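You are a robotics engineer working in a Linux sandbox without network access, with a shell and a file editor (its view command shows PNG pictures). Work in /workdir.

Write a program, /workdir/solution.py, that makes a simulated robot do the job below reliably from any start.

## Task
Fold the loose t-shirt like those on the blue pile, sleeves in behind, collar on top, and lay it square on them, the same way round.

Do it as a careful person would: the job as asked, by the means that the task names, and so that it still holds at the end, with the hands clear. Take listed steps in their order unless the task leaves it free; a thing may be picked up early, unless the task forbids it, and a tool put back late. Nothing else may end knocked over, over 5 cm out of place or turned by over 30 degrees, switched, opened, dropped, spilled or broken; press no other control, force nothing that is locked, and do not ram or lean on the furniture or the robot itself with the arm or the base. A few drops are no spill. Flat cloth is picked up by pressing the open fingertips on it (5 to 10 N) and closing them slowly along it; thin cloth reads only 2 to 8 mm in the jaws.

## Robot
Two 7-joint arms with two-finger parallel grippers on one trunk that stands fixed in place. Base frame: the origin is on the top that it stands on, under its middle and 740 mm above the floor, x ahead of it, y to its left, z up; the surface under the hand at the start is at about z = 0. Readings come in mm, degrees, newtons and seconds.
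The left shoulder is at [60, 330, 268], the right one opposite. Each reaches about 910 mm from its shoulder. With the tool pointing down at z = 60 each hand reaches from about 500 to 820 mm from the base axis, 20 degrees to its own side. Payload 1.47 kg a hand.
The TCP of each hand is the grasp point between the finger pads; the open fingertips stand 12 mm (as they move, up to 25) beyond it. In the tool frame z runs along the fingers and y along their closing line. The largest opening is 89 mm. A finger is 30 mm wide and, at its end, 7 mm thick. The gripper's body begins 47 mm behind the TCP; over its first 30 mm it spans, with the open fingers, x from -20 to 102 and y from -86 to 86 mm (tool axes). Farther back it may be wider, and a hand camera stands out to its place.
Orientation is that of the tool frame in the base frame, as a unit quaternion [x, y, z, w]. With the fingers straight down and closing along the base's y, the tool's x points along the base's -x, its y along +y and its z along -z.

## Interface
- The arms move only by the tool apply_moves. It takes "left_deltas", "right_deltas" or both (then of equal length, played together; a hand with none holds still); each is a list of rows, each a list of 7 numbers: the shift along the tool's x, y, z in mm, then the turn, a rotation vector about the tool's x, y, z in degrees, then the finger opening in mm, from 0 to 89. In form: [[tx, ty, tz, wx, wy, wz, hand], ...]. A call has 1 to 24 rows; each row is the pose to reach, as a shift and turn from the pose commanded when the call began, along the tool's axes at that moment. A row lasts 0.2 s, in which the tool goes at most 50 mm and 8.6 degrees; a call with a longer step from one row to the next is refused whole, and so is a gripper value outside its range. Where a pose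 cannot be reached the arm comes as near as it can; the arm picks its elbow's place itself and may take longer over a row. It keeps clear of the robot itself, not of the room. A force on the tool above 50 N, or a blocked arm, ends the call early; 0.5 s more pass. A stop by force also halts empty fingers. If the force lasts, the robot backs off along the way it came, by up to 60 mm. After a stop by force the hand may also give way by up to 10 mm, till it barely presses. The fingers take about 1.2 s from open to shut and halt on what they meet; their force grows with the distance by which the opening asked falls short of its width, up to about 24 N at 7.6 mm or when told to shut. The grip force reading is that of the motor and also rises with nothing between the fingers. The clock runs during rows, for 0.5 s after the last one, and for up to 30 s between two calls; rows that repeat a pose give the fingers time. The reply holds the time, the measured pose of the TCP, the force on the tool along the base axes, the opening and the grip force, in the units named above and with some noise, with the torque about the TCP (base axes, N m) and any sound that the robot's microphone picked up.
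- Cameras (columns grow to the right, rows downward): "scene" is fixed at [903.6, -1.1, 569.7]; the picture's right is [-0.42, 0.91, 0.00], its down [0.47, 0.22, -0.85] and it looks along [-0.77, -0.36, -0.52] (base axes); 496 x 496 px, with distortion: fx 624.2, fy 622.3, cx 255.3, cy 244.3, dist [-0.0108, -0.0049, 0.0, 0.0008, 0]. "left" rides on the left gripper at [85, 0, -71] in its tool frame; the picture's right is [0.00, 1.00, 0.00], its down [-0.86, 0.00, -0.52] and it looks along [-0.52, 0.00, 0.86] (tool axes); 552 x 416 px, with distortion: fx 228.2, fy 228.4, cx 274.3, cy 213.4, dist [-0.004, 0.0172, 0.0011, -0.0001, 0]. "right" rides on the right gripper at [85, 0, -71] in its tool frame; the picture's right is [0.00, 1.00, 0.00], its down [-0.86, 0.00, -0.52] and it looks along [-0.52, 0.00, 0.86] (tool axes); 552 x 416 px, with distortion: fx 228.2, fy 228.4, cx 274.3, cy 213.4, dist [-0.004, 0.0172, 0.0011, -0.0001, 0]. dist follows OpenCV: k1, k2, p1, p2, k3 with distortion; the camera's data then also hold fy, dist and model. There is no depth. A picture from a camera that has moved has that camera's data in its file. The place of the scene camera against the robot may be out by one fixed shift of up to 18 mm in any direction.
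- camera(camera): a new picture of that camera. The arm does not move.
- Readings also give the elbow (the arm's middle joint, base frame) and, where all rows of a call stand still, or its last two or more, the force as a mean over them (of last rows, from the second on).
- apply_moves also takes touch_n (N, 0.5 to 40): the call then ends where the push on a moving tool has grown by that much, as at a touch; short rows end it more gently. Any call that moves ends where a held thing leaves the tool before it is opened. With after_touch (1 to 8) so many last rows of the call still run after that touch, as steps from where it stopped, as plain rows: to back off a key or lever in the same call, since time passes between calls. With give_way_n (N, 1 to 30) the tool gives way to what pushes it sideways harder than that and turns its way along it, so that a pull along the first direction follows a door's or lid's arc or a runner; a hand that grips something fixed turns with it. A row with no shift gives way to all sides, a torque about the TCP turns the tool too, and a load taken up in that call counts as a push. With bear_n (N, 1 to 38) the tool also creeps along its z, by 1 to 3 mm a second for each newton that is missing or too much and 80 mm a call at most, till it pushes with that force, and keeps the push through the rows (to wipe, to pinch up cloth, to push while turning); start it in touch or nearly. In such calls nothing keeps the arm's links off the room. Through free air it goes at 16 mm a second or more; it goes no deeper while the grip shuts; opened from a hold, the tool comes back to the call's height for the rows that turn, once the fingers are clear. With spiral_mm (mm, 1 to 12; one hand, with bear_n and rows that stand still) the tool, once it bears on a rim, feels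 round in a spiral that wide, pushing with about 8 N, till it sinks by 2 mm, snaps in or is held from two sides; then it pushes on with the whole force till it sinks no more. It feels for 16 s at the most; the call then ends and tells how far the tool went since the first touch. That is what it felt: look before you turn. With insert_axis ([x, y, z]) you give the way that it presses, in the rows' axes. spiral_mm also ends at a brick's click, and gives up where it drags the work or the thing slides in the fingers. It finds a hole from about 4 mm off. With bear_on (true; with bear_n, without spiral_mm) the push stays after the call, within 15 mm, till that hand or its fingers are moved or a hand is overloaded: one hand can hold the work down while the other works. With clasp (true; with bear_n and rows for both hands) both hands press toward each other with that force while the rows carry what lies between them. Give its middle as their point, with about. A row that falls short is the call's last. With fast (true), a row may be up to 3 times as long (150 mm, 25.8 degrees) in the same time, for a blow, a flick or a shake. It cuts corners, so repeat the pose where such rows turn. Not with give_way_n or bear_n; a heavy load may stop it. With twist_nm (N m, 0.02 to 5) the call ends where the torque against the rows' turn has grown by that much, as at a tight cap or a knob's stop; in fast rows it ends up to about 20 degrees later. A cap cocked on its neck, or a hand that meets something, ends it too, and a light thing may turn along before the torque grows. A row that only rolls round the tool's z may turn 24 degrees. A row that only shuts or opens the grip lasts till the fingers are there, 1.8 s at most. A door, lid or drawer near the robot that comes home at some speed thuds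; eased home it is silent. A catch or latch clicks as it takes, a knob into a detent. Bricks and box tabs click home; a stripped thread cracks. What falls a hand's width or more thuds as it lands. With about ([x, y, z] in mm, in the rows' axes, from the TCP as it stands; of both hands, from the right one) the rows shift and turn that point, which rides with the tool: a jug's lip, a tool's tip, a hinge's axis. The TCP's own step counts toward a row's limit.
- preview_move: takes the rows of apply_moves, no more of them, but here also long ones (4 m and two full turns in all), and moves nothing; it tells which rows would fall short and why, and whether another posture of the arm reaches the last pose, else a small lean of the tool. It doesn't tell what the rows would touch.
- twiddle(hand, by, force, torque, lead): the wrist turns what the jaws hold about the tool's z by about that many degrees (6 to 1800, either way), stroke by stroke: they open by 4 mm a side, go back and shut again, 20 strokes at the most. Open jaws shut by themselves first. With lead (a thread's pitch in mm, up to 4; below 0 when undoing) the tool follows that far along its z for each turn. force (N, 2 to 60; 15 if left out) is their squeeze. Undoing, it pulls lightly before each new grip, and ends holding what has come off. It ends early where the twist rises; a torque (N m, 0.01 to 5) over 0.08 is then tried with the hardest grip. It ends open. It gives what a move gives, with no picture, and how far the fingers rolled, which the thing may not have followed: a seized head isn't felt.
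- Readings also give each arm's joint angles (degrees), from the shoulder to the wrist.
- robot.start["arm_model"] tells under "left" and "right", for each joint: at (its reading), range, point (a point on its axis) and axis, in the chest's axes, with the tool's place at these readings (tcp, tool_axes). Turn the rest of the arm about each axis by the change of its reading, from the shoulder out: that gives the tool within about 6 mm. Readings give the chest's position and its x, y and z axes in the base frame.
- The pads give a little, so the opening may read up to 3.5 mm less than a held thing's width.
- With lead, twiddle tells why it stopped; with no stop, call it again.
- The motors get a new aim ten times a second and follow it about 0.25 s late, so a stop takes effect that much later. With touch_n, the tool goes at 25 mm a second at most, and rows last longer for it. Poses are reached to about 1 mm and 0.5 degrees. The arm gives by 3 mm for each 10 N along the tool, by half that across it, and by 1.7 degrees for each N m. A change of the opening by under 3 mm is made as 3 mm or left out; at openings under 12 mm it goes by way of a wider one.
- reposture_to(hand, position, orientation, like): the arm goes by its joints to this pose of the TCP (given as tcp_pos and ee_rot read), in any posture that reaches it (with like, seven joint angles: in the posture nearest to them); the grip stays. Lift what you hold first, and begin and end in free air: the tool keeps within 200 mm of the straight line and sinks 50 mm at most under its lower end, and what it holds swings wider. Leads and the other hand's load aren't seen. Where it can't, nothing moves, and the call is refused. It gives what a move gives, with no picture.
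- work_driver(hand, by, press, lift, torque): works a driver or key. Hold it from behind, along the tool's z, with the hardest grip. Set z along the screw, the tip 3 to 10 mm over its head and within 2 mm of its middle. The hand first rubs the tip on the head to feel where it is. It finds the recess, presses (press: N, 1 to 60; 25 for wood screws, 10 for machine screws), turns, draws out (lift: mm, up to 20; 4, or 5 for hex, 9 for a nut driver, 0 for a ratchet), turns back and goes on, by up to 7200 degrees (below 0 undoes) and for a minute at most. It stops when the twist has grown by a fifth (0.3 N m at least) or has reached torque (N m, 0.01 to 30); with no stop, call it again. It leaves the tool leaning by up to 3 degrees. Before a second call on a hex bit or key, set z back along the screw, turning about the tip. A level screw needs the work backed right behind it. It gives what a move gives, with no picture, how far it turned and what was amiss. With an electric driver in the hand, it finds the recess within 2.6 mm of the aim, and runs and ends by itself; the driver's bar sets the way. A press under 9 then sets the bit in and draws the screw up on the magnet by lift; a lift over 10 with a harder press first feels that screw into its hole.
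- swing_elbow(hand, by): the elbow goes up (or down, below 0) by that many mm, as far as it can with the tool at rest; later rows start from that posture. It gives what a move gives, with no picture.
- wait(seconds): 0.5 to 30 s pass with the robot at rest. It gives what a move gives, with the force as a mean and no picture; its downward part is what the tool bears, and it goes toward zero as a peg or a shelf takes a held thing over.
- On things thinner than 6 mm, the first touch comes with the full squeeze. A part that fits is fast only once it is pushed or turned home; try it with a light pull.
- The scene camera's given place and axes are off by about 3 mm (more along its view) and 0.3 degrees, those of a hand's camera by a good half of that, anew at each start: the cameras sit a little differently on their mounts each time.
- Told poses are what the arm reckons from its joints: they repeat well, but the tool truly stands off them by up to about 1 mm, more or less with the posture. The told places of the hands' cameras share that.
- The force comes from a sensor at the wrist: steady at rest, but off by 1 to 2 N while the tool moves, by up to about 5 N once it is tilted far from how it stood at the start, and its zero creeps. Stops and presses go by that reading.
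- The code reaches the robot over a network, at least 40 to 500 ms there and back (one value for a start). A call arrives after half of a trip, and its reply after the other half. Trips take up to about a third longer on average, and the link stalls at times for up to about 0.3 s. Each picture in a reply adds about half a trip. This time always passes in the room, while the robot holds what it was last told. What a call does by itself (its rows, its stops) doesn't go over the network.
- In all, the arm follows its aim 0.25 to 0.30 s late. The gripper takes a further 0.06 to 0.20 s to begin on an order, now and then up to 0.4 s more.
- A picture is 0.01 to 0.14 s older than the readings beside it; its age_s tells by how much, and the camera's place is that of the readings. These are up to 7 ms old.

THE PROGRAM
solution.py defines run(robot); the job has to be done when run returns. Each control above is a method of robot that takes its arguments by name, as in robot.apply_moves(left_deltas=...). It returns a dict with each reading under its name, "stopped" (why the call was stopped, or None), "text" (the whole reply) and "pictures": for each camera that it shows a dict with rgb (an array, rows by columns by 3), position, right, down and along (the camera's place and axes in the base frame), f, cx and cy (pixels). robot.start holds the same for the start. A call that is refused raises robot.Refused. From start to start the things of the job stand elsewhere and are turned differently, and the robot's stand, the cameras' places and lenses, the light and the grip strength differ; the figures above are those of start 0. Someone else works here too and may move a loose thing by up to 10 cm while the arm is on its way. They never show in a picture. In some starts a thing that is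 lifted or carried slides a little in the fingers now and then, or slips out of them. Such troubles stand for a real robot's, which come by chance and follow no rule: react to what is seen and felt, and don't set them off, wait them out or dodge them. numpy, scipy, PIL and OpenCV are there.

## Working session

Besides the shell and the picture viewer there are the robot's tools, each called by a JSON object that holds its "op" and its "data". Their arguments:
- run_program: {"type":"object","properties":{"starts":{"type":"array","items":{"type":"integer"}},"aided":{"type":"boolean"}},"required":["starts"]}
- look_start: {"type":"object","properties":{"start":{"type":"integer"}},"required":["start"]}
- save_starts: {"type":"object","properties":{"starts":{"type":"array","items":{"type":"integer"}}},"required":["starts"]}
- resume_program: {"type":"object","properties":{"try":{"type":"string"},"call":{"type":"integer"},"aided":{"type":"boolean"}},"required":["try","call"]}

Start 0 reads:
t: 0.0
left_tcp_pos: [388.6, -46.8, 309.2]
left_ee_rot: [0.0, 1.0, 0.0, 0.0]
left_contact_force: [0.0, 0.0, 0.0]
left_wrist_torque: [0.0, 0.0, 0.0]
left_gripper_width: 88.8
left_grip_force: 0.0
left_joint angles: [45.5, 4.0, 3.6, 98.8, -0.3, 77.1, -130.9]
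left_elbow: [109.0, 275.9, 557.0]
right_tcp_pos: [343.1, -526.4, 342.1]
right_ee_rot: [0.0, 1.0, 0.002, 0.0]
right_contact_force: [0.0, 0.0, 0.0]
right_wrist_torque: [0.0, 0.0, 0.0]
right_gripper_width: 88.8
right_grip_force: 0.1
right_joint angles: [-52.0, -26.8, 13.1, 122.9, 6.0, 83.3, 139.1]
right_elbow: [16.1, -255.0, 552.9]
chest position: [-0.1, 0.1, 268.0]
chest axes: [[1.0, 0.0002, 0.0], [-0.0002, 1.0, 0.0], [0.0, 0.0, 1.0]]
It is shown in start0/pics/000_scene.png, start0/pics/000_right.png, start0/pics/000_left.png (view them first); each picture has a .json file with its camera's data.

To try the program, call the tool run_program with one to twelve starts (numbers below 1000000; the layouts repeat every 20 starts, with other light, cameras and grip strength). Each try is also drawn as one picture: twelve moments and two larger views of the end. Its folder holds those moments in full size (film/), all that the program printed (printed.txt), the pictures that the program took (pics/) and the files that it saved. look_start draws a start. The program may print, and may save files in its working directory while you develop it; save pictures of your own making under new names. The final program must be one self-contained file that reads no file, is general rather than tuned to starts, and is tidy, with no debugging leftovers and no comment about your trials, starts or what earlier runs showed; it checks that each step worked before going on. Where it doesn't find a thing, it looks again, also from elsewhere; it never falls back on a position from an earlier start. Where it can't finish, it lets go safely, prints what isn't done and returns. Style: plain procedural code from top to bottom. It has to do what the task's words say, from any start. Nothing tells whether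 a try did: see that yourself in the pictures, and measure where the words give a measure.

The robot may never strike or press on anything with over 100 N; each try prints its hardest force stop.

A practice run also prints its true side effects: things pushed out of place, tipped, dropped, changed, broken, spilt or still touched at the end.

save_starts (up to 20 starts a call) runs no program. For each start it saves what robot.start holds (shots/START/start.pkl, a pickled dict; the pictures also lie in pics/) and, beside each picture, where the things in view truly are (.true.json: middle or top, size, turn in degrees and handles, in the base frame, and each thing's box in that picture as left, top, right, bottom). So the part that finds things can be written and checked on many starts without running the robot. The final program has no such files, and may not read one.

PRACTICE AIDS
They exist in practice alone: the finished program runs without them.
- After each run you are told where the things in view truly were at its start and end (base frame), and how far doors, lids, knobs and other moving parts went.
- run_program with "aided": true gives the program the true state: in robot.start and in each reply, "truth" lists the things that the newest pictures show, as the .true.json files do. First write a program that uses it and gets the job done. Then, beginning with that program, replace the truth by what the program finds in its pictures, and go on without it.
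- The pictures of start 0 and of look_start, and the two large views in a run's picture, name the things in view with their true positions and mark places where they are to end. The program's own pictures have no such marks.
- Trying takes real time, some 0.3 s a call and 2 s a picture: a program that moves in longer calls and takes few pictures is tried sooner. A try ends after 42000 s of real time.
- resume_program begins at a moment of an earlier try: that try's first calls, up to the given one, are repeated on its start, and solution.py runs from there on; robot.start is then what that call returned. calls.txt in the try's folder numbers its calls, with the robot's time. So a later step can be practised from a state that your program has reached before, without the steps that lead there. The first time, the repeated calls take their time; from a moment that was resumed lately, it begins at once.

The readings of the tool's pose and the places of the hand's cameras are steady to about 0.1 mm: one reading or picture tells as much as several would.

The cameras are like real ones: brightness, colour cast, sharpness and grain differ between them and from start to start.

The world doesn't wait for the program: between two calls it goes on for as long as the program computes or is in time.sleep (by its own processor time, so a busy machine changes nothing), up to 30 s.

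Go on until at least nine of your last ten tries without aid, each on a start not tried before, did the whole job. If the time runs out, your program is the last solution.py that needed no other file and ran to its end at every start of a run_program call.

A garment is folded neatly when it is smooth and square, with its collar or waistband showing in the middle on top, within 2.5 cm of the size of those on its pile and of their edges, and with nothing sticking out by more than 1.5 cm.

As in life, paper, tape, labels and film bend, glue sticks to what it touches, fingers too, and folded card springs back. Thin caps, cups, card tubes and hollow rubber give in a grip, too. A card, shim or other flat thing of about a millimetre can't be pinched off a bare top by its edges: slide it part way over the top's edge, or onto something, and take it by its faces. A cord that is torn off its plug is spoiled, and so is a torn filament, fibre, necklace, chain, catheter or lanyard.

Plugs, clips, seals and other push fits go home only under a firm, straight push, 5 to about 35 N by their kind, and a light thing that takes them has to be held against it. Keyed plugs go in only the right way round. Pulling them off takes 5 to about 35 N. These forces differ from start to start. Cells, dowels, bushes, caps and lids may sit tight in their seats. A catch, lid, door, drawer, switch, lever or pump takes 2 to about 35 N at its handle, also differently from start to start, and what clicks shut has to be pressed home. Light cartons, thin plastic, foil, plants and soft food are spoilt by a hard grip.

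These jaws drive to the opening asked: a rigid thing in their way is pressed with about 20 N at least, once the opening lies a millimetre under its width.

```bash
cd /workdir; ls -laR . | head -50; cat start0/pics/*.json; nproc; free -g; python3 -c "import cv2, scipy, numpy; print(cv2.__version__, scipy.__version__, numpy.__version__)"; pip list 2>/dev/null
```

```text
.:
total 16
drwxr-xr-x  4 agent agent 4096 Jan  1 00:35 .
drwxr-xr-x 22 root  root  4096 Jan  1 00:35 ..
drwxr-xr-x  2 agent agent 4096 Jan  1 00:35 pics
drwxr-xr-x  3 agent agent 4096 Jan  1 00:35 start0

./pics:
total 8
drwxr-xr-x 2 agent agent 4096 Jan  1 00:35 .
drwxr-xr-x 4 agent agent 4096 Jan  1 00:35 ..

./start0:
total 12
drwxr-xr-x 3 agent agent 4096 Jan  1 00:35 .
drwxr-xr-x 4 agent agent 4096 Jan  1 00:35 ..
drwxr-xr-x 2 agent agent 4096 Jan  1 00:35 pics

./start0/pics:
total 856
drwxr-xr-x 2 agent agent   4096 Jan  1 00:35 .
drwxr-xr-x 3 agent agent   4096 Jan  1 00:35 ..
-rw-r--r-- 1 agent agent    268 Jan  1  1970 000_left.json
-rw-r--r-- 1 agent agent 256752 Jan  1  1970 000_left.png
-rw-r--r-- 1 agent agent    271 Jan  1  1970 000_right.json
-rw-r--r-- 1 agent agent 249784 Jan  1  1970 000_right.png
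-rw-r--r-- 1 agent agent    269 Jan  1  1970 000_scene.json
-rw-r--r-- 1 agent agent 346245 Jan  1  1970 000_scene.png
{"position": [304.5, -46.4, 378.9], "right": [-0.0001, 1.0, -0.0], "down": [0.8562, 0.0001, 0.5167], "along": [0.5167, 0.0001, -0.8562], "f": 228.2, "cx": 274.3, "cy": 213.4, "fy": 228.4, "dist": [-0.004, 0.0172, 0.0011, -0.0001, 0], "model": "radial", "age_s": 0.101}{"position": [257.3, -528.3, 412.4], "right": [0.0003, 1.0, 0.0027], "down": [0.8562, -0.0017, 0.5166], "along": [0.5166, 0.0021, -0.8562], "f": 228.2, "cx": 274.3, "cy": 213.4, "fy": 228.4, "dist": [-0.004, 0.0172, 0.0011, -0.0001, 0], "model": "radial", "age_s": 0.104}{"position": [903.6, -1.1, 569.7], "right": [-0.4249, 0.9053, 0.0], "down": [0.4698, 0.2205, -0.8548], "along": [-0.7738, -0.3632, -0.519], "f": 624.2, "cx": 255.3, "cy": 244.3, "fy": 622.3, "dist": [-0.0108, -0.0049, 0.0, 0.0008, 0], "model": "radial", "age_s": 0.114}2
               total        used        free      shared  buff/cache   available
Mem:               3           0           3           0           0           3
Swap:              0           0           0
4.12.0 1.16.1 2.3.5
```

View /workdir/start0/pics/000_scene.png

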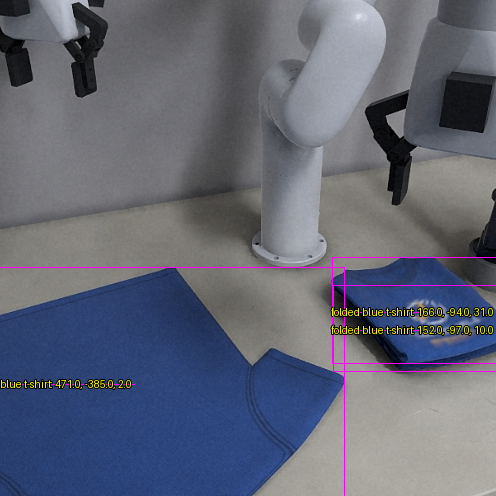

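View /workdir/start0/pics/000_right.png

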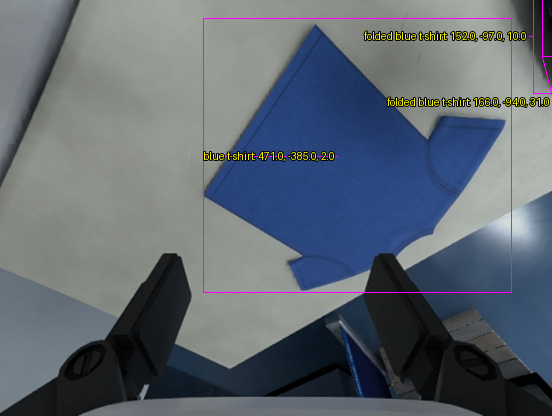

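View /workdir/start0/pics/000_left.png

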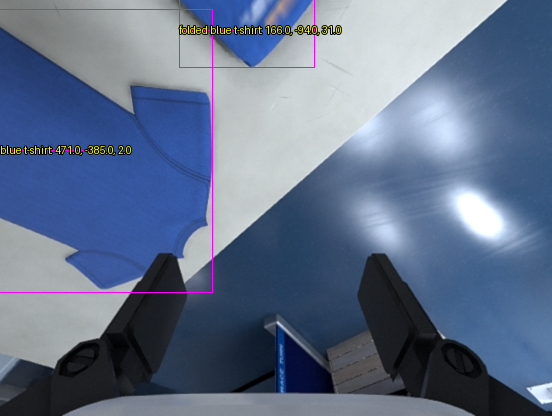

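{"op": "save_starts", "data": {"starts": [0,1,2,3,4,5,6,7,8,9,10,11,12,13,14,15,16,17,18,19]}}

```text
shots/0: start.pkl, pics/000_scene.true.json, pics/000_right.true.json, pics/000_left.true.json
shots/1: start.pkl, pics/000_scene.true.json, pics/000_right.true.json, pics/000_left.true.json
shots/2: start.pkl, pics/000_scene.true.json, pics/000_right.true.json, pics/000_left.true.json
shots/3: start.pkl, pics/000_scene.true.json, pics/000_right.true.json, pics/000_left.true.json
shots/4: start.pkl, pics/000_scene.true.json, pics/000_right.true.json, pics/000_left.true.json
shots/5: start.pkl, pics/000_scene.true.json, pics/000_right.true.json, pics/000_left.true.json
shots/6: start.pkl, pics/000_scene.true.json, pics/000_right.true.json, pics/000_left.true.json
shots/7: start.pkl, pics/000_scene.true.json, pics/000_right.true.json, pics/000_left.true.json
shots/8: start.pkl, pics/000_scene.true.json, pics/000_right.true.json, pics/000_left.true.json
shots/9: start.pkl, pics/000_scene.true.json, pics/000_right.true.json, pics/000_left.true.json
shots/10: start.pkl, pics/000_scene.true.json, pics/000_right.true.json, pics/000_left.true.json
shots/11: start.pkl, pics/000_scene.true.json, pics/000_right.true.json, pics/000_left.true.json
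shots/12: start.pkl, pics/000_scene.true.json, pics/000_right.true.json, pics/000_left.true.json
shots/13: start.pkl, pics/000_scene.true.json, pics/000_right.true.json, pics/000_left.true.json
shots/14: start.pkl, pics/000_scene.true.json, pics/000_right.true.json, pics/000_left.true.json
shots/15: start.pkl, pics/000_scene.true.json, pics/000_right.true.json, pics/000_left.true.json
shots/16: start.pkl, pics/000_scene.true.json, pics/000_right.true.json, pics/000_left.true.json
shots/17: start.pkl, pics/000_scene.true.json, pics/000_right.true.json, pics/000_left.true.json
shots/18: start.pkl, pics/000_scene.true.json, pics/000_right.true.json, pics/000_left.true.json
shots/19: start.pkl, pics/000_scene.true.json, pics/000_right.true.json, pics/000_left.true.json
```

```bash
cd /workdir; ls shots/0 shots/0/pics; cat shots/0/pics/*.true.json; python3 -c "
import pickle
d=pickle.load(open('shots/0/start.pkl','rb'))
for k,v in d.items():
    if k=='pictures':
        for c,p in v.items(): print(c,{a:(b if a!='rgb' else b.shape) for a,b in p.items()})
    else: print(k,repr(v))
"
```

```text
shots/0:
pics
start.pkl

shots/0/pics:
000_left.json
000_left.png
000_left.true.json
000_right.json
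000_right.png
000_right.true.json
000_scene.json
000_scene.png
000_scene.true.json
{"time_s": 0.0, "things": [{"name": "blue t-shirt", "centre": [471.0, -385.0, 2.0], "corners": [[465.0, -670.0, 2.0], [741.0, -445.0, 3.0], [337.0, -142.0, 3.0], [198.0, -471.0, 2.0]], "top_z": 8.0, "own_corners": [[465.0, -670.0, 2.0], [198.0, -471.0, 2.0], [337.0, -142.0, 3.0], [741.0, -445.0, 3.0]], "lies_open": 1.0, "neck": [592.0, -223.0, 2.0], "box": [-29, 9, 212, 292]}, {"name": "folded blue t-shirt", "centre": [166.0, -94.0, 31.0], "size": [189.0, 229.0, 21.0], "yaw": 136.0, "tilt": 0, "foot_top_z": [21.0, 42.0], "box": [179, -2, 314, 67]}, {"name": "folded blue t-shirt", "centre": [152.0, -97.0, 10.0], "size": [189.0, 229.0, 21.0], "yaw": 134.0, "tilt": 0, "foot_top_z": [-2.0, 22.0]}]}{"time_s": 0.0, "things": [{"name": "blue t-shirt", "centre": [471.0, -385.0, 2.0], "corners": [[465.0, -670.0, 2.0], [741.0, -445.0, 3.0], [337.0, -142.0, 3.0], [198.0, -471.0, 2.0]], "top_z": 8.0, "own_corners": [[465.0, -670.0, 2.0], [198.0, -471.0, 2.0], [337.0, -142.0, 3.0], [741.0, -445.0, 3.0]], "lies_open": 1.0, "neck": [592.0, -223.0, 2.0], "box": [203, 18, 511, 292]}, {"name": "folded blue t-shirt", "centre": [166.0, -94.0, 31.0], "size": [189.0, 229.0, 21.0], "yaw": 136.0, "tilt": 0, "foot_top_z": [21.0, 42.0], "box": [542, -18, 581, 56]}, {"name": "folded blue t-shirt", "centre": [152.0, -97.0, 10.0], "size": [189.0, 229.0, 21.0], "yaw": 134.0, "tilt": 0, "foot_top_z": [-2.0, 22.0], "box": [533, -18, 581, 93]}]}{"time_s": 0.0, "things": [{"name": "blue t-shirt", "centre": [471.0, -385.0, 2.0], "corners": [[465.0, -670.0, 2.0], [741.0, -445.0, 3.0], [337.0, -142.0, 3.0], [198.0, -471.0, 2.0]], "top_z": 8.0, "own_corners": [[465.0, -670.0, 2.0], [198.0, -471.0, 2.0], [337.0, -142.0, 3.0], [741.0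, -445.0, 3.0]], "lies_open": 1.0, "neck": [592.0, -223.0, 2.0], "box": [-2, 267, 344, 501]}, {"name": "folded blue t-shirt", "centre": [166.0, -94.0, 31.0], "size": [189.0, 229.0, 21.0], "yaw": 136.0, "tilt": 0, "foot_top_z": [21.0, 42.0], "box": [332, 257, 513, 363]}, {"name": "folded blue t-shirt", "centre": [152.0, -97.0, 10.0], "size": [189.0, 229.0, 21.0], "yaw": 134.0, "tilt": 0, "foot_top_z": [-2.0, 22.0], "box": [333, 285, 509, 371]}]}stopped None
text 't: 0.0\nleft_tcp_pos: [388.6, -46.8, 309.2]\nleft_ee_rot: [0.0, 1.0, 0.0, 0.0]\nleft_contact_force: [0.0, 0.0, 0.0]\nleft_wrist_torque: [0.0, 0.0, 0.0]\nleft_gripper_width: 88.8\nleft_grip_force: 0.0\nleft_joint angles: [45.5, 4.0, 3.6, 98.8, -0.3, 77.1, -130.9]\nleft_elbow: [109.0, 275.9, 557.0]\nright_tcp_pos: [343.1, -526.4, 342.1]\nright_ee_rot: [0.0, 1.0, 0.002, 0.0]\nright_contact_force: [0.0, 0.0, 0.0]\nright_wrist_torque: [0.0, 0.0, 0.0]\nright_gripper_width: 88.8\nright_grip_force: 0.1\nright_joint angles: [-52.0, -26.8, 13.1, 122.9, 6.0, 83.3, 139.1]\nright_elbow: [16.1, -255.0, 552.9]\nchest position: [-0.1, 0.1, 268.0]\nchest axes: [[1.0, 0.0002, 0.0], [-0.0002, 1.0, 0.0], [0.0, 0.0, 1.0]]'
t 0.0
left_tcp_pos [388.6, -46.8, 309.2]
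left_ee_rot [0.0, 1.0, 0.0, 0.0]
left_contact_force [0.0, 0.0, 0.0]
left_wrist_torque [0.0, 0.0, 0.0]
left_gripper_width 88.8
left_grip_force 0.0
left_joint angles [45.5, 4.0, 3.6, 98.8, -0.3, 77.1, -130.9]
left_elbow [109.0, 275.9, 557.0]
right_tcp_pos [343.1, -526.4, 342.1]
right_ee_rot [0.0, 1.0, 0.002, 0.0]
right_contact_force [0.0, 0.0, 0.0]
right_wrist_torque [0.0, 0.0, 0.0]
right_gripper_width 88.8
right_grip_force 0.1
right_joint angles [-52.0, -26.8, 13.1, 122.9, 6.0, 83.3, 139.1]
right_elbow [16.1, -255.0, 552.9]
chest position [-0.1, 0.1, 268.0]
chest axes [[1.0, 0.0002, 0.0], [-0.0002, 1.0, 0.0], [0.0, 0.0, 1.0]]
scene {'position': array([903.6,  -1.1, 569.7]), 'right': array([-0.4249,  0.9053,  0.    ]), 'down': array([ 0.4698,  0.2205, -0.8548]), 'along': array([-0.7738, -0.3632, -0.519 ]), 'f': 624.2, 'cx': 255.3, 'cy': 244.3, 'fy': 622.3, 'dist': array([-0.0108, -0.0049,  0.    ,  0.0008,  0.    ]), 'model': 'radial', 'age_s': 0.114, 'rgb': (496, 496, 3)}
right {'position': array([ 257.3, -528.3,  412.4]), 'right': array([3.0e-04, 1.0e+00, 2.7e-03]), 'down': array([ 0.8562, -0.0017,  0.5166]), 'along': array([ 0.5166,  0.0021, -0.8562]), 'f': 228.2, 'cx': 274.3, 'cy': 213.4, 'fy': 228.4, 'dist': array([-0.004 ,  0.0172,  0.0011, -0.0001,  0.    ]), 'model': 'radial', 'age_s': 0.104, 'rgb': (416, 552, 3)}
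left {'position': array([304.5, -46.4, 378.9]), 'right': array([-1.e-04,  1.e+00, -0.e+00]), 'down': array([8.562e-01, 1.000e-04, 5.167e-01]), 'along': array([ 5.167e-01,  1.000e-04, -8.562e-01]), 'f': 228.2, 'cx': 274.3, 'cy': 213.4, 'fy': 228.4, 'dist': array([-0.004 ,  0.0172,  0.0011, -0.0001,  0.    ]), 'model': 'radial', 'age_s': 0.101, 'rgb': (416, 552, 3)}
arm_model {'left': {'at': [45.48, 4.03, 3.57, 98.84, -0.26, 77.12, -130.89], 'range': [[-175.0, 175.0], [-116.0, 118.0], [-175.0, 175.0], [-3.0, 181.0], [-175.0, 175.0], [-95.0, 178.0], [-175.0, 175.0]], 'point': [[60.0, 330.0, 0.0], [60.0, 330.0, 0.0], [74.4, 315.3, 292.3], [108.7, 275.8, 288.6], [338.9, 10.5, 287.9], [338.9, 10.5, 287.9], [388.7, -46.9, 191.0]], 'axis': [[0.0, 0.0, -1.0], [0.713, 0.7011, 0.0], [-0.0493, 0.0501, -0.9975], [0.7552, 0.6555, -0.0044], [-0.6383, 0.7369, 0.2226], [0.7559, 0.6547, 0.0001], [-0.0003, 0.0001, 1.0]], 'slides': [False, False, False, False, False, False, False], 'tcp': [388.7, -46.9, 41.2], 'tool_axes': [[-1.0, -0.0001, -0.0003], [-0.0001, 1.0, -0.0001], [0.0003, -0.0001, -1.0]]}, 'right': {'at': [-51.96, -26.75, 13.1, 122.93, 6.02, 83.35, 139.08], 'range': [[-175.0, 175.0], [-116.0, 118.0], [-175.0, 175.0], [-3.0, 181.0], [-175.0, 175.0], [-95.0, 178.0], [-175.0, 175.0]], 'point': [[60.0, -330.0, 0.0], [60.0, -330.0, 0.0], [-21.3, -226.1, 261.7], [16.2, -254.8, 284.7], [285.3, -477.4, 321.0], [285.3, -477.4, 321.0], [342.7, -527.0, 223.9]], 'axis': [[0.0, 0.0, 1.0], [0.7875, 0.6163, 0.0], [-0.2774, 0.3545, 0.893], [0.6424, 0.7596, -0.102], [0.7504, -0.6504, -0.1174], [0.6551, 0.7555, 0.0021], [0.0002, 0.0026, -1.0]], 'slides': [False, False, False, False, False, False, False], 'tcp': [342.8, -526.6, 74.1], 'tool_axes': [[-1.0, 0.0002, -0.0002], [0.0002, 1.0, 0.0027], [0.0002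, 0.0026, -1.0]]}}
```

```bash
cd /workdir; mkdir -p dev; cat > dev/mont.py <<'E'
import pickle,cv2,numpy as np
for g in range(5):
    rows=[]
    for s in range(g*4,g*4+4):
        d=pickle.load(open(f'shots/{s}/start.pkl','rb'))
        ims=[]
        for c in ['scene','left','right']:
            im=d['pictures'][c]['rgb']
            im=cv2.resize(im,(int(im.shape[1]*400/im.shape[0]),400))
            im=im.copy();cv2.putText(im,f'{s} {c}',(5,20),0,0.6,(255,255,0),2)
            ims.append(im)
        r=np.hstack(ims); rows.append(r)
    w=max(r.shape[1] for r in rows)
    rows=[np.pad(r,((0,0),(0,w-r.shape[1]),(0,0))) for r in rows]
    cv2.imwrite(f'dev/m{g}.png',np.vstack(rows)[:,:,::-1])
E
python3 dev/mont.py
```

```text
(no output)
```

View /workdir/dev/m0.png

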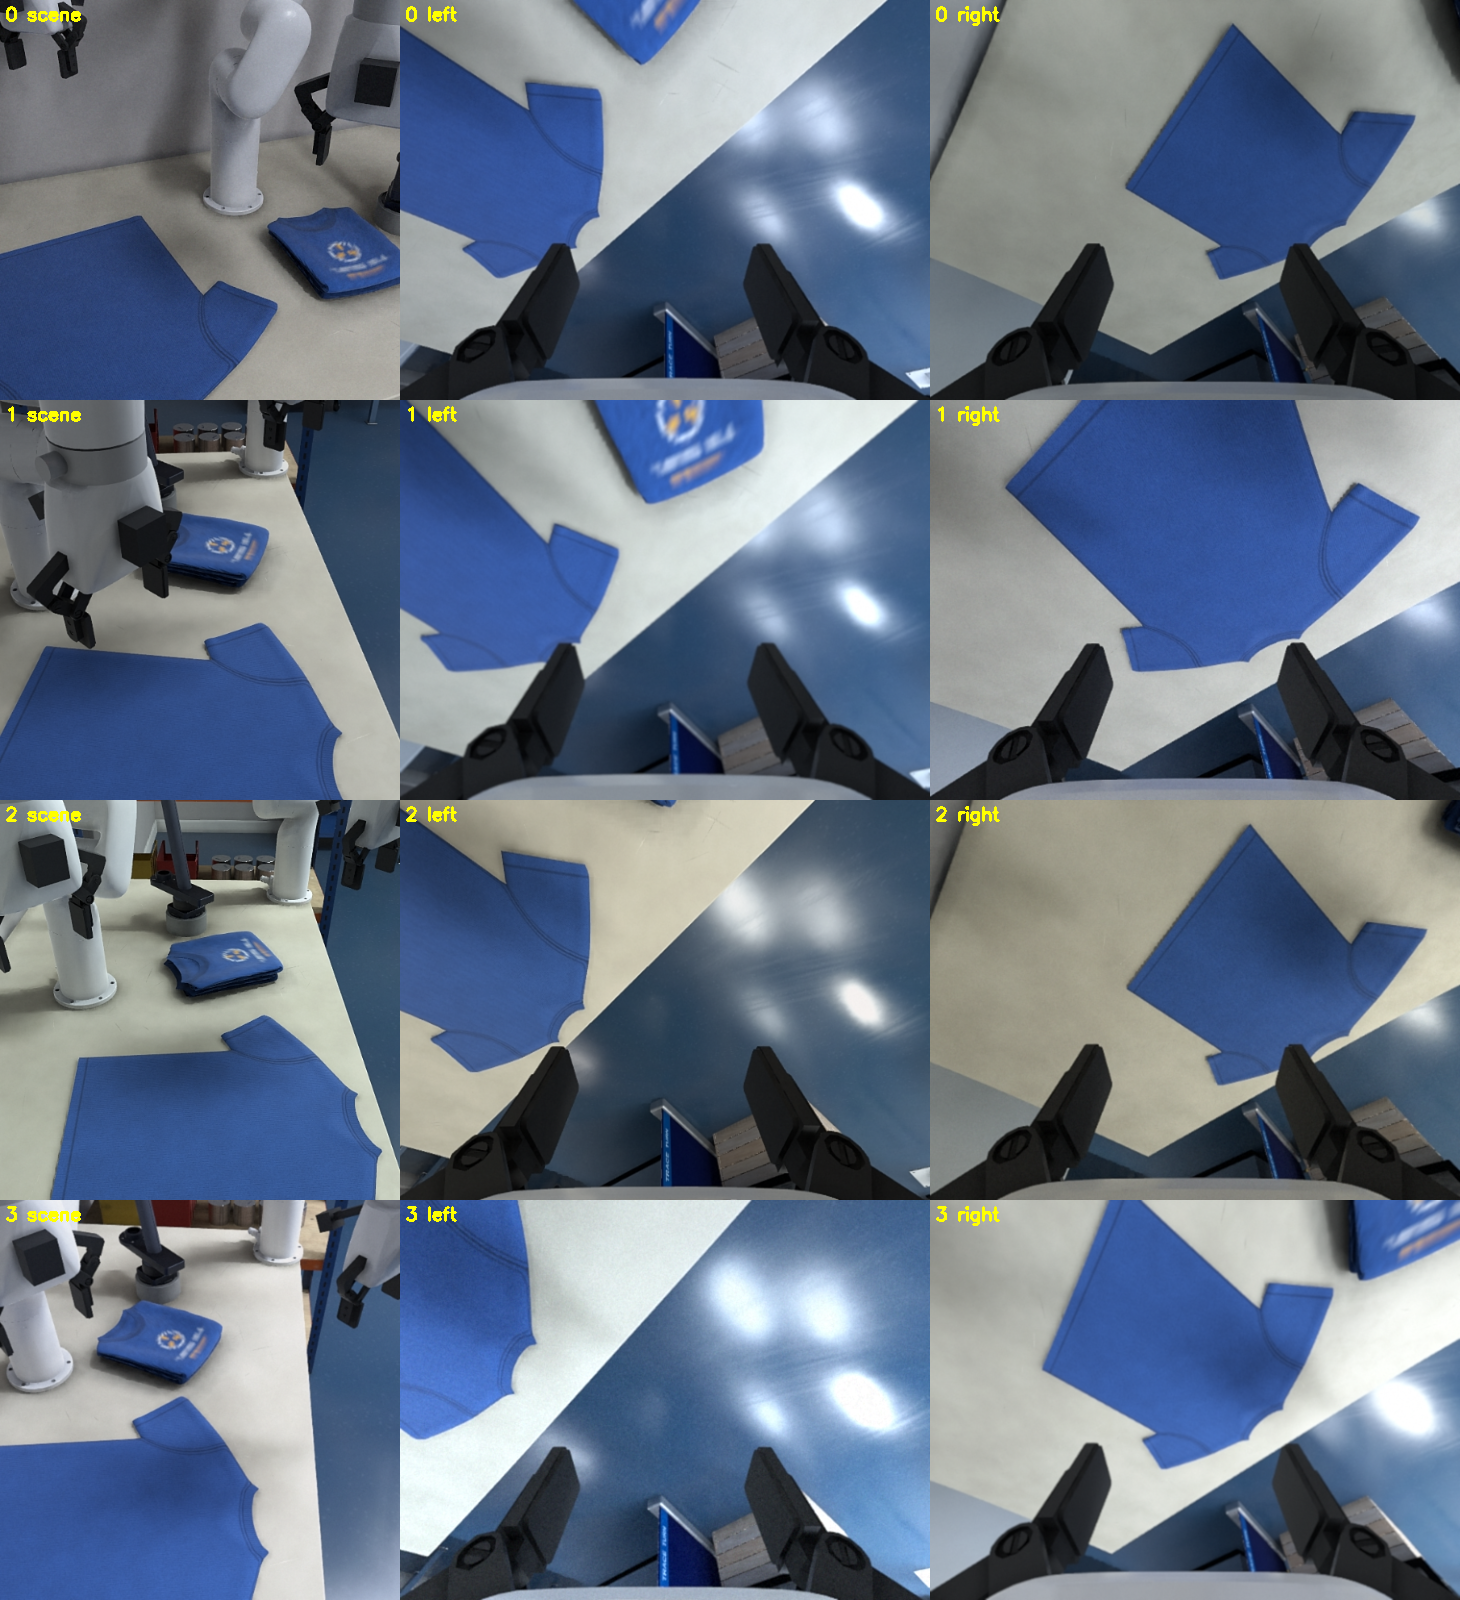

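View /workdir/dev/m1.png

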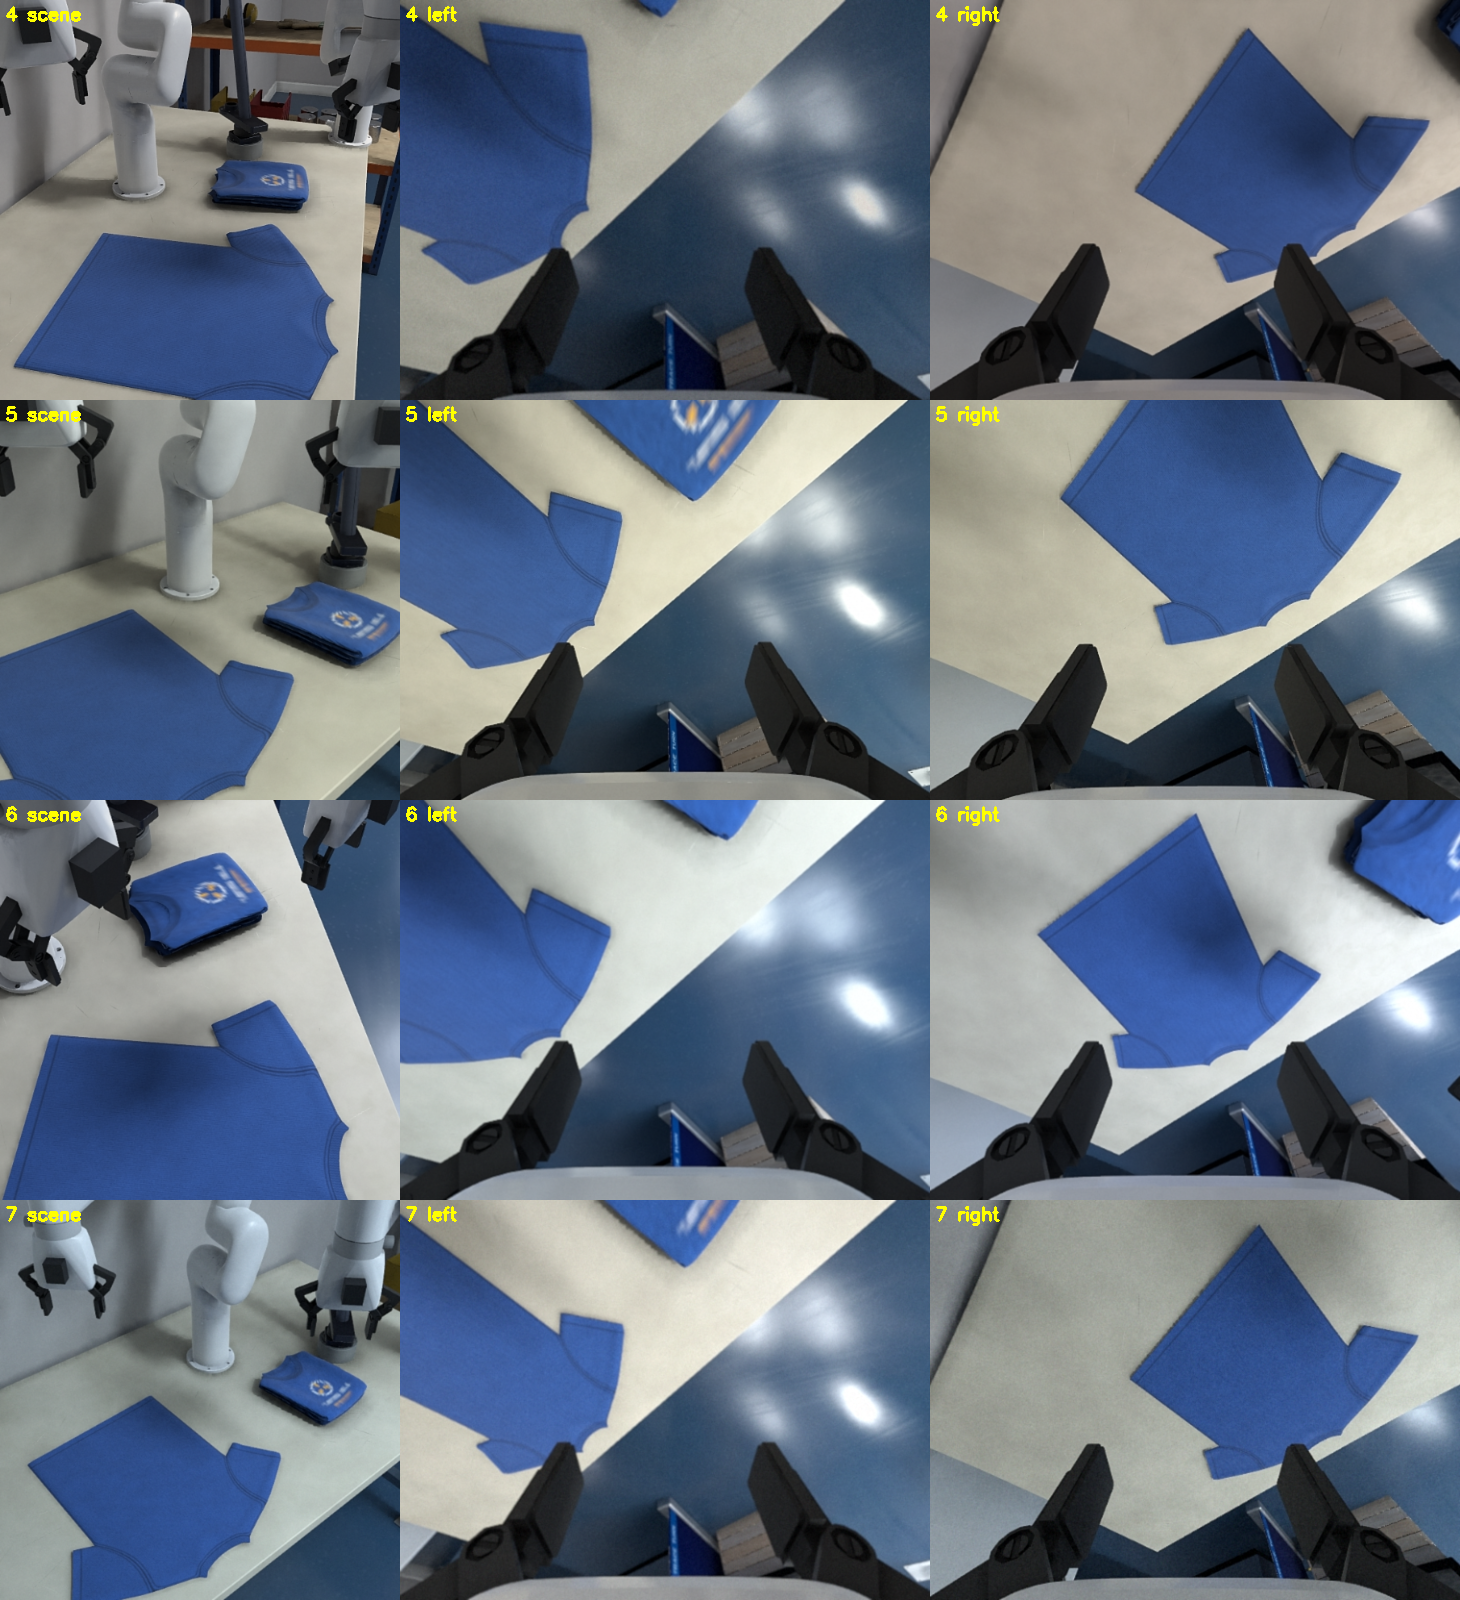

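```bash
cd /workdir; python3 -c "
import json,pickle,numpy as np
for s in range(20):
    T={}
    for c in ['scene','left','right']:
        for t in json.load(open(f'shots/{s}/pics/000_{c}.true.json'))['things']:
            t.pop('box',None);T[(t['name'],tuple(t['centre']))]=t
    d=pickle.load(open(f'shots/{s}/start.pkl','rb'))
    print('==',s,d['left_tcp_pos'],d['right_tcp_pos'],d['chest position'],d['pictures']['scene']['position'], d['arm_model']['left']['point'][0])
    for t in T.values():
        if 'neck' in t: print('  ',t['name'],t['centre'],'own',[c[:2] for c in t['own_corners']],'neck',t['neck'],t['top_z'])
        else: print('  ',t['name'],t['centre'],t.get('size'),t.get('yaw'))
"
```

```text
== 0 [388.6, -46.8, 309.2] [343.1, -526.4, 342.1] [-0.1, 0.1, 268.0] [903.6  -1.1 569.7] [60.0, 330.0, 0.0]
   blue t-shirt [471.0, -385.0, 2.0] own [[465.0, -670.0], [198.0, -471.0], [337.0, -142.0], [741.0, -445.0]] neck [592.0, -223.0, 2.0] 8.0
   folded blue t-shirt [166.0, -94.0, 31.0] [189.0, 229.0, 21.0] 136.0
   folded blue t-shirt [152.0, -97.0, 10.0] [189.0, 229.0, 21.0] 134.0
== 1 [383.7, -76.0, 302.0] [439.6, -456.8, 250.3] [0.1, 0.0, 268.0] [ 755.7 -687.3  583.8] [60.0, 330.0, 0.0]
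   blue t-shirt [471.0, -428.0, 2.0] own [[373.0, -696.0], [185.0, -421.0], [423.0, -155.0], [707.0, -571.0]] neck [638.0, -313.0, 2.0] 8.0
   folded blue t-shirt [211.0, -67.0, 31.0] [189.0, 229.0, 21.0] 113.0
   folded blue t-shirt [202.0, -66.0, 10.0] [189.0, 229.0, 21.0] 110.0
== 2 [462.3, -22.4, 289.6] [367.6, -524.4, 323.8] [0.0, 0.1, 267.9] [ 818.2 -713.3  592.4] [60.0, 330.0, 0.0]
   blue t-shirt [501.0, -374.0, 2.0] own [[481.0, -659.0], [225.0, -447.0], [379.0, -125.0], [768.0, -447.0]] neck [630.0, -218.0, 2.0] 8.0
   folded blue t-shirt [199.0, -75.0, 31.0] [189.0, 229.0, 21.0] 157.0
   folded blue t-shirt [188.0, -82.0, 10.0] [189.0, 229.0, 21.0] 154.0
== 3 [524.8, -1.8, 268.0] [363.1, -391.6, 335.4] [0.1, 0.0, 268.1] [ 807.2 -531.   687.8] [60.0, 330.0, 0.0]
   blue t-shirt [444.0, -403.0, 2.0] own [[441.0, -688.0], [173.0, -491.0], [309.0, -161.0], [716.0, -460.0]] neck [565.0, -240.0, 2.0] 8.0
== 4 [460.9, -40.4, 245.0] [351.1, -536.1, 336.7] [0.1, -0.1, 267.9] [ 966.8 -592.9  529.8] [60.0, 330.0, 0.0]
   blue t-shirt [484.0, -372.0, 2.0] own [[477.0, -657.0], [211.0, -456.0], [352.0, -128.0], [754.0, -433.0]] neck [606.0, -210.0, 2.0] 8.0
   folded blue t-shirt [204.0, -79.0, 31.0] [189.0, 229.0, 21.0] 145.0
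   folded blue t-shirt [195.0, -89.0, 10.0] [189.0, 229.0, 21.0] 143.0
== 5 [385.3, -70.2, 306.3] [433.5, -462.6, 336.3] [-0.0, -0.1, 268.0] [ 999.5 -236.8  524.4] [60.0, 330.0, 0.0]
   blue t-shirt [449.0, -402.0, 2.0] own [[387.0, -680.0], [165.0, -432.0], [366.0, -137.0], [703.0, -513.0]] neck [600.0, -266.0, 2.0] 8.0
   folded blue t-shirt [208.0, -56.0, 31.0] [189.0, 229.0, 21.0] 141.0
   folded blue t-shirt [196.0, -63.0, 10.0] [189.0, 229.0, 21.0] 138.0
== 6 [454.8, -84.1, 257.2] [348.0, -411.6, 339.2] [0.1, 0.1, 267.7] [ 632.5 -612.5  727.1] [60.0, 330.0, 0.0]
   blue t-shirt [476.0, -437.0, 2.0] own [[360.0, -697.0], [192.0, -410.0], [448.0, -161.0], [703.0, -597.0]] neck [651.0, -334.0, 2.0] 8.0
   folded blue t-shirt [220.0, -66.0, 31.0] [189.0, 229.0, 21.0] 152.0
   folded blue t-shirt [211.0, -75.0, 10.0] [189.0, 229.0, 21.0] 149.0
== 7 [385.0, -73.3, 341.7] [367.1, -553.6, 342.3] [0.2, -0.1, 267.9] [1175.5 -226.3  887.9] [60.0, 330.0, 0.0]
   blue t-shirt [501.0, -401.0, 2.0] own [[466.0, -685.0], [221.0, -459.0], [393.0, -146.0], [764.0, -488.0]] neck [638.0, -252.0, 2.0] 8.0
   folded blue t-shirt [169.0, -75.0, 31.0] [189.0, 229.0, 21.0] 143.0
   folded blue t-shirt [159.0, -84.0, 10.0] [189.0, 229.0, 21.0] 140.0
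== 8 [462.3, -21.7, 288.6] [423.2, -481.4, 294.5] [-0.0, -0.0, 268.0] [825.5  -9.  698.9] [60.0, 330.0, 0.0]
   blue t-shirt [436.0, -430.0, 2.0] own [[396.0, -712.0], [155.0, -482.0], [332.0, -172.0], [697.0, -521.0]] neck [576.0, -283.0, 2.0] 8.0
   folded blue t-shirt [202.0, -85.0, 31.0] [189.0, 229.0, 21.0] 150.0
   folded blue t-shirt [194.0, -95.0, 10.0] [189.0, 229.0, 21.0] 147.0
== 9 [461.0, -36.5, 257.5] [393.9, -528.0, 342.5] [0.1, 0.1, 268.1] [837.7 136.3 617.1] [60.0, 330.0, 0.0]
   blue t-shirt [484.0, -398.0, 2.0] own [[409.0, -673.0], [200.0, -414.0], [415.0, -129.0], [732.0, -522.0]] neck [642.0, -270.0, 2.0] 8.0
   folded blue t-shirt [209.0, -87.0, 31.0] [189.0, 229.0, 21.0] 123.0
   folded blue t-shirt [194.0, -83.0, 10.0] [189.0, 229.0, 21.0] 120.0
== 10 [389.5, -40.6, 282.5] [360.0, -494.7, 318.8] [-0.1, -0.0, 268.1] [ 845.5 -365.4  691.6] [60.0, 330.0, 0.0]
   blue t-shirt [480.0, -423.0, 2.0] own [[486.0, -709.0], [212.0, -520.0], [338.0, -186.0], [753.0, -472.0]] neck [595.0, -256.0, 2.0] 8.0
   folded blue t-shirt [226.0, -66.0, 31.0] [189.0, 229.0, 21.0] 140.0
   folded blue t-shirt [213.0, -73.0, 10.0] [189.0, 229.0, 21.0] 138.0
== 11 [386.0, -67.0, 338.1] [371.9, -531.0, 341.8] [0.1, 0.0, 267.9] [ 952.9 -171.5  587. ] [60.0, 330.0, 0.0]
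   blue t-shirt [443.0, -385.0, 2.0] own [[415.0, -669.0], [165.0, -448.0], [330.0, -132.0], [708.0, -466.0]] neck [578.0, -233.0, 2.0] 8.0
   folded blue t-shirt [222.0, -43.0, 31.0] [189.0, 229.0, 21.0] 143.0
   folded blue t-shirt [212.0, -52.0, 10.0] [189.0, 229.0, 21.0] 141.0
== 12 [387.4, -56.1, 294.9] [303.8, -394.8, 251.6] [0.1, -0.1, 268.0] [1146.1 -650.   783.9] [60.0, 330.0, 0.0]
   blue t-shirt [469.0, -439.0, 2.0] own [[390.0, -713.0], [184.0, -452.0], [402.0, -170.0], [715.0, -566.0]] neck [628.0, -313.0, 2.0] 8.0
   folded blue t-shirt [244.0, -24.0, 31.0] [189.0, 229.0, 21.0] 142.0
   folded blue t-shirt [233.0, -33.0, 10.0] [189.0, 229.0, 21.0] 140.0
== 13 [454.7, -89.3, 296.9] [405.9, -452.6, 270.3] [-0.0, -0.1, 267.9] [ 761.1 -576.9  675.6] [60.0, 330.0, 0.0]
   blue t-shirt [441.0, -434.0, 2.0] own [[358.0, -707.0], [156.0, -441.0], [380.0, -164.0], [685.0, -565.0]] neck [603.0, -311.0, 2.0] 8.0
   folded blue t-shirt [175.0, -93.0, 31.0] [189.0, 229.0, 21.0] 134.0
   folded blue t-shirt [161.0, -94.0, 10.0] [189.0, 229.0, 21.0] 131.0
== 14 [389.6, -38.1, 283.8] [360.2, -412.7, 319.6] [0.1, -0.0, 268.2] [ 919.9 -193.7  622. ] [60.0, 330.0, 0.0]
   blue t-shirt [490.0, -413.0, 2.0] own [[410.0, -687.0], [205.0, -424.0], [426.0, -144.0], [736.0, -542.0]] neck [650.0, -289.0, 2.0] 8.0
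   folded blue t-shirt [224.0, -58.0, 31.0] [189.0, 229.0, 21.0] 122.0
   folded blue t-shirt [210.0, -55.0, 10.0] [189.0, 229.0, 21.0] 119.0
== 15 [460.0, -49.5, 212.1] [438.9, -466.3, 284.7] [0.0, 0.1, 267.9] [ 901.2 -370.7  655. ] [60.0, 330.0, 0.0]
   blue t-shirt [492.0, -380.0, 2.0] own [[487.0, -665.0], [220.0, -466.0], [357.0, -137.0], [763.0, -438.0]] neck [612.0, -217.0, 2.0] 8.0
   folded blue t-shirt [196.0, -85.0, 31.0] [189.0, 229.0, 21.0] 134.0
   folded blue t-shirt [182.0, -86.0, 10.0] [189.0, 229.0, 21.0] 131.0
== 16 [388.5, -51.2, 289.6] [351.0, -446.8, 341.9] [0.0, 0.1, 268.1] [1089.8 -840.9  675.7] [60.0, 330.0, 0.0]
   blue t-shirt [474.0, -410.0, 2.0] own [[516.0, -692.0], [220.0, -540.0], [302.0, -193.0], [751.0, -424.0]] neck [567.0, -230.0, 2.0] 8.0
   folded blue t-shirt [221.0, -50.0, 31.0] [189.0, 229.0, 21.0] 147.0
   folded blue t-shirt [212.0, -60.0, 10.0] [189.0, 229.0, 21.0] 144.0
== 17 [462.3, -15.7, 248.7] [349.3, -461.4, 342.3] [0.0, -0.0, 268.1] [ 994.2 -132.4  571.8] [60.0, 330.0, 0.0]
   blue t-shirt [459.0, -399.0, 2.0] own [[399.0, -678.0], [175.0, -432.0], [374.0, -135.0], [713.0, -508.0]] neck [608.0, -262.0, 2.0] 8.0
   folded blue t-shirt [232.0, -38.0, 31.0] [189.0, 229.0, 21.0] 126.0
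   folded blue t-shirt [215.0, -33.0, 10.0] [189.0, 229.0, 21.0] 124.0
== 18 [512.6, -12.0, 275.3] [355.0, -524.9, 319.8] [-0.1, -0.0, 268.1] [1313.2 -409.6  792.4] [60.0, 330.0, 0.0]
   blue t-shirt [478.0, -394.0, 2.0] own [[441.0, -677.0], [198.0, -449.0], [373.0, -138.0], [741.0, -483.0]] neck [617.0, -246.0, 2.0] 8.0
   folded blue t-shirt [203.0, -83.0, 31.0] [189.0, 229.0, 21.0] 156.0
   folded blue t-shirt [192.0, -90.0, 10.0] [189.0, 229.0, 21.0] 153.0
== 19 [453.8, -90.3, 269.1] [358.2, -544.7, 342.5] [-0.1, 0.1, 267.8] [ 927.7 -142.7  641.4] [60.0, 330.0, 0.0]
   blue t-shirt [448.0, -438.0, 2.0] own [[360.0, -710.0], [163.0, -441.0], [391.0, -167.0], [690.0, -574.0]] neck [612.0, -318.0, 2.0] 8.0
   folded blue t-shirt [180.0, -130.0, 31.0] [189.0, 229.0, 21.0] 130.0
   folded blue t-shirt [164.0, -127.0, 10.0] [189.0, 229.0, 21.0] 128.0
```

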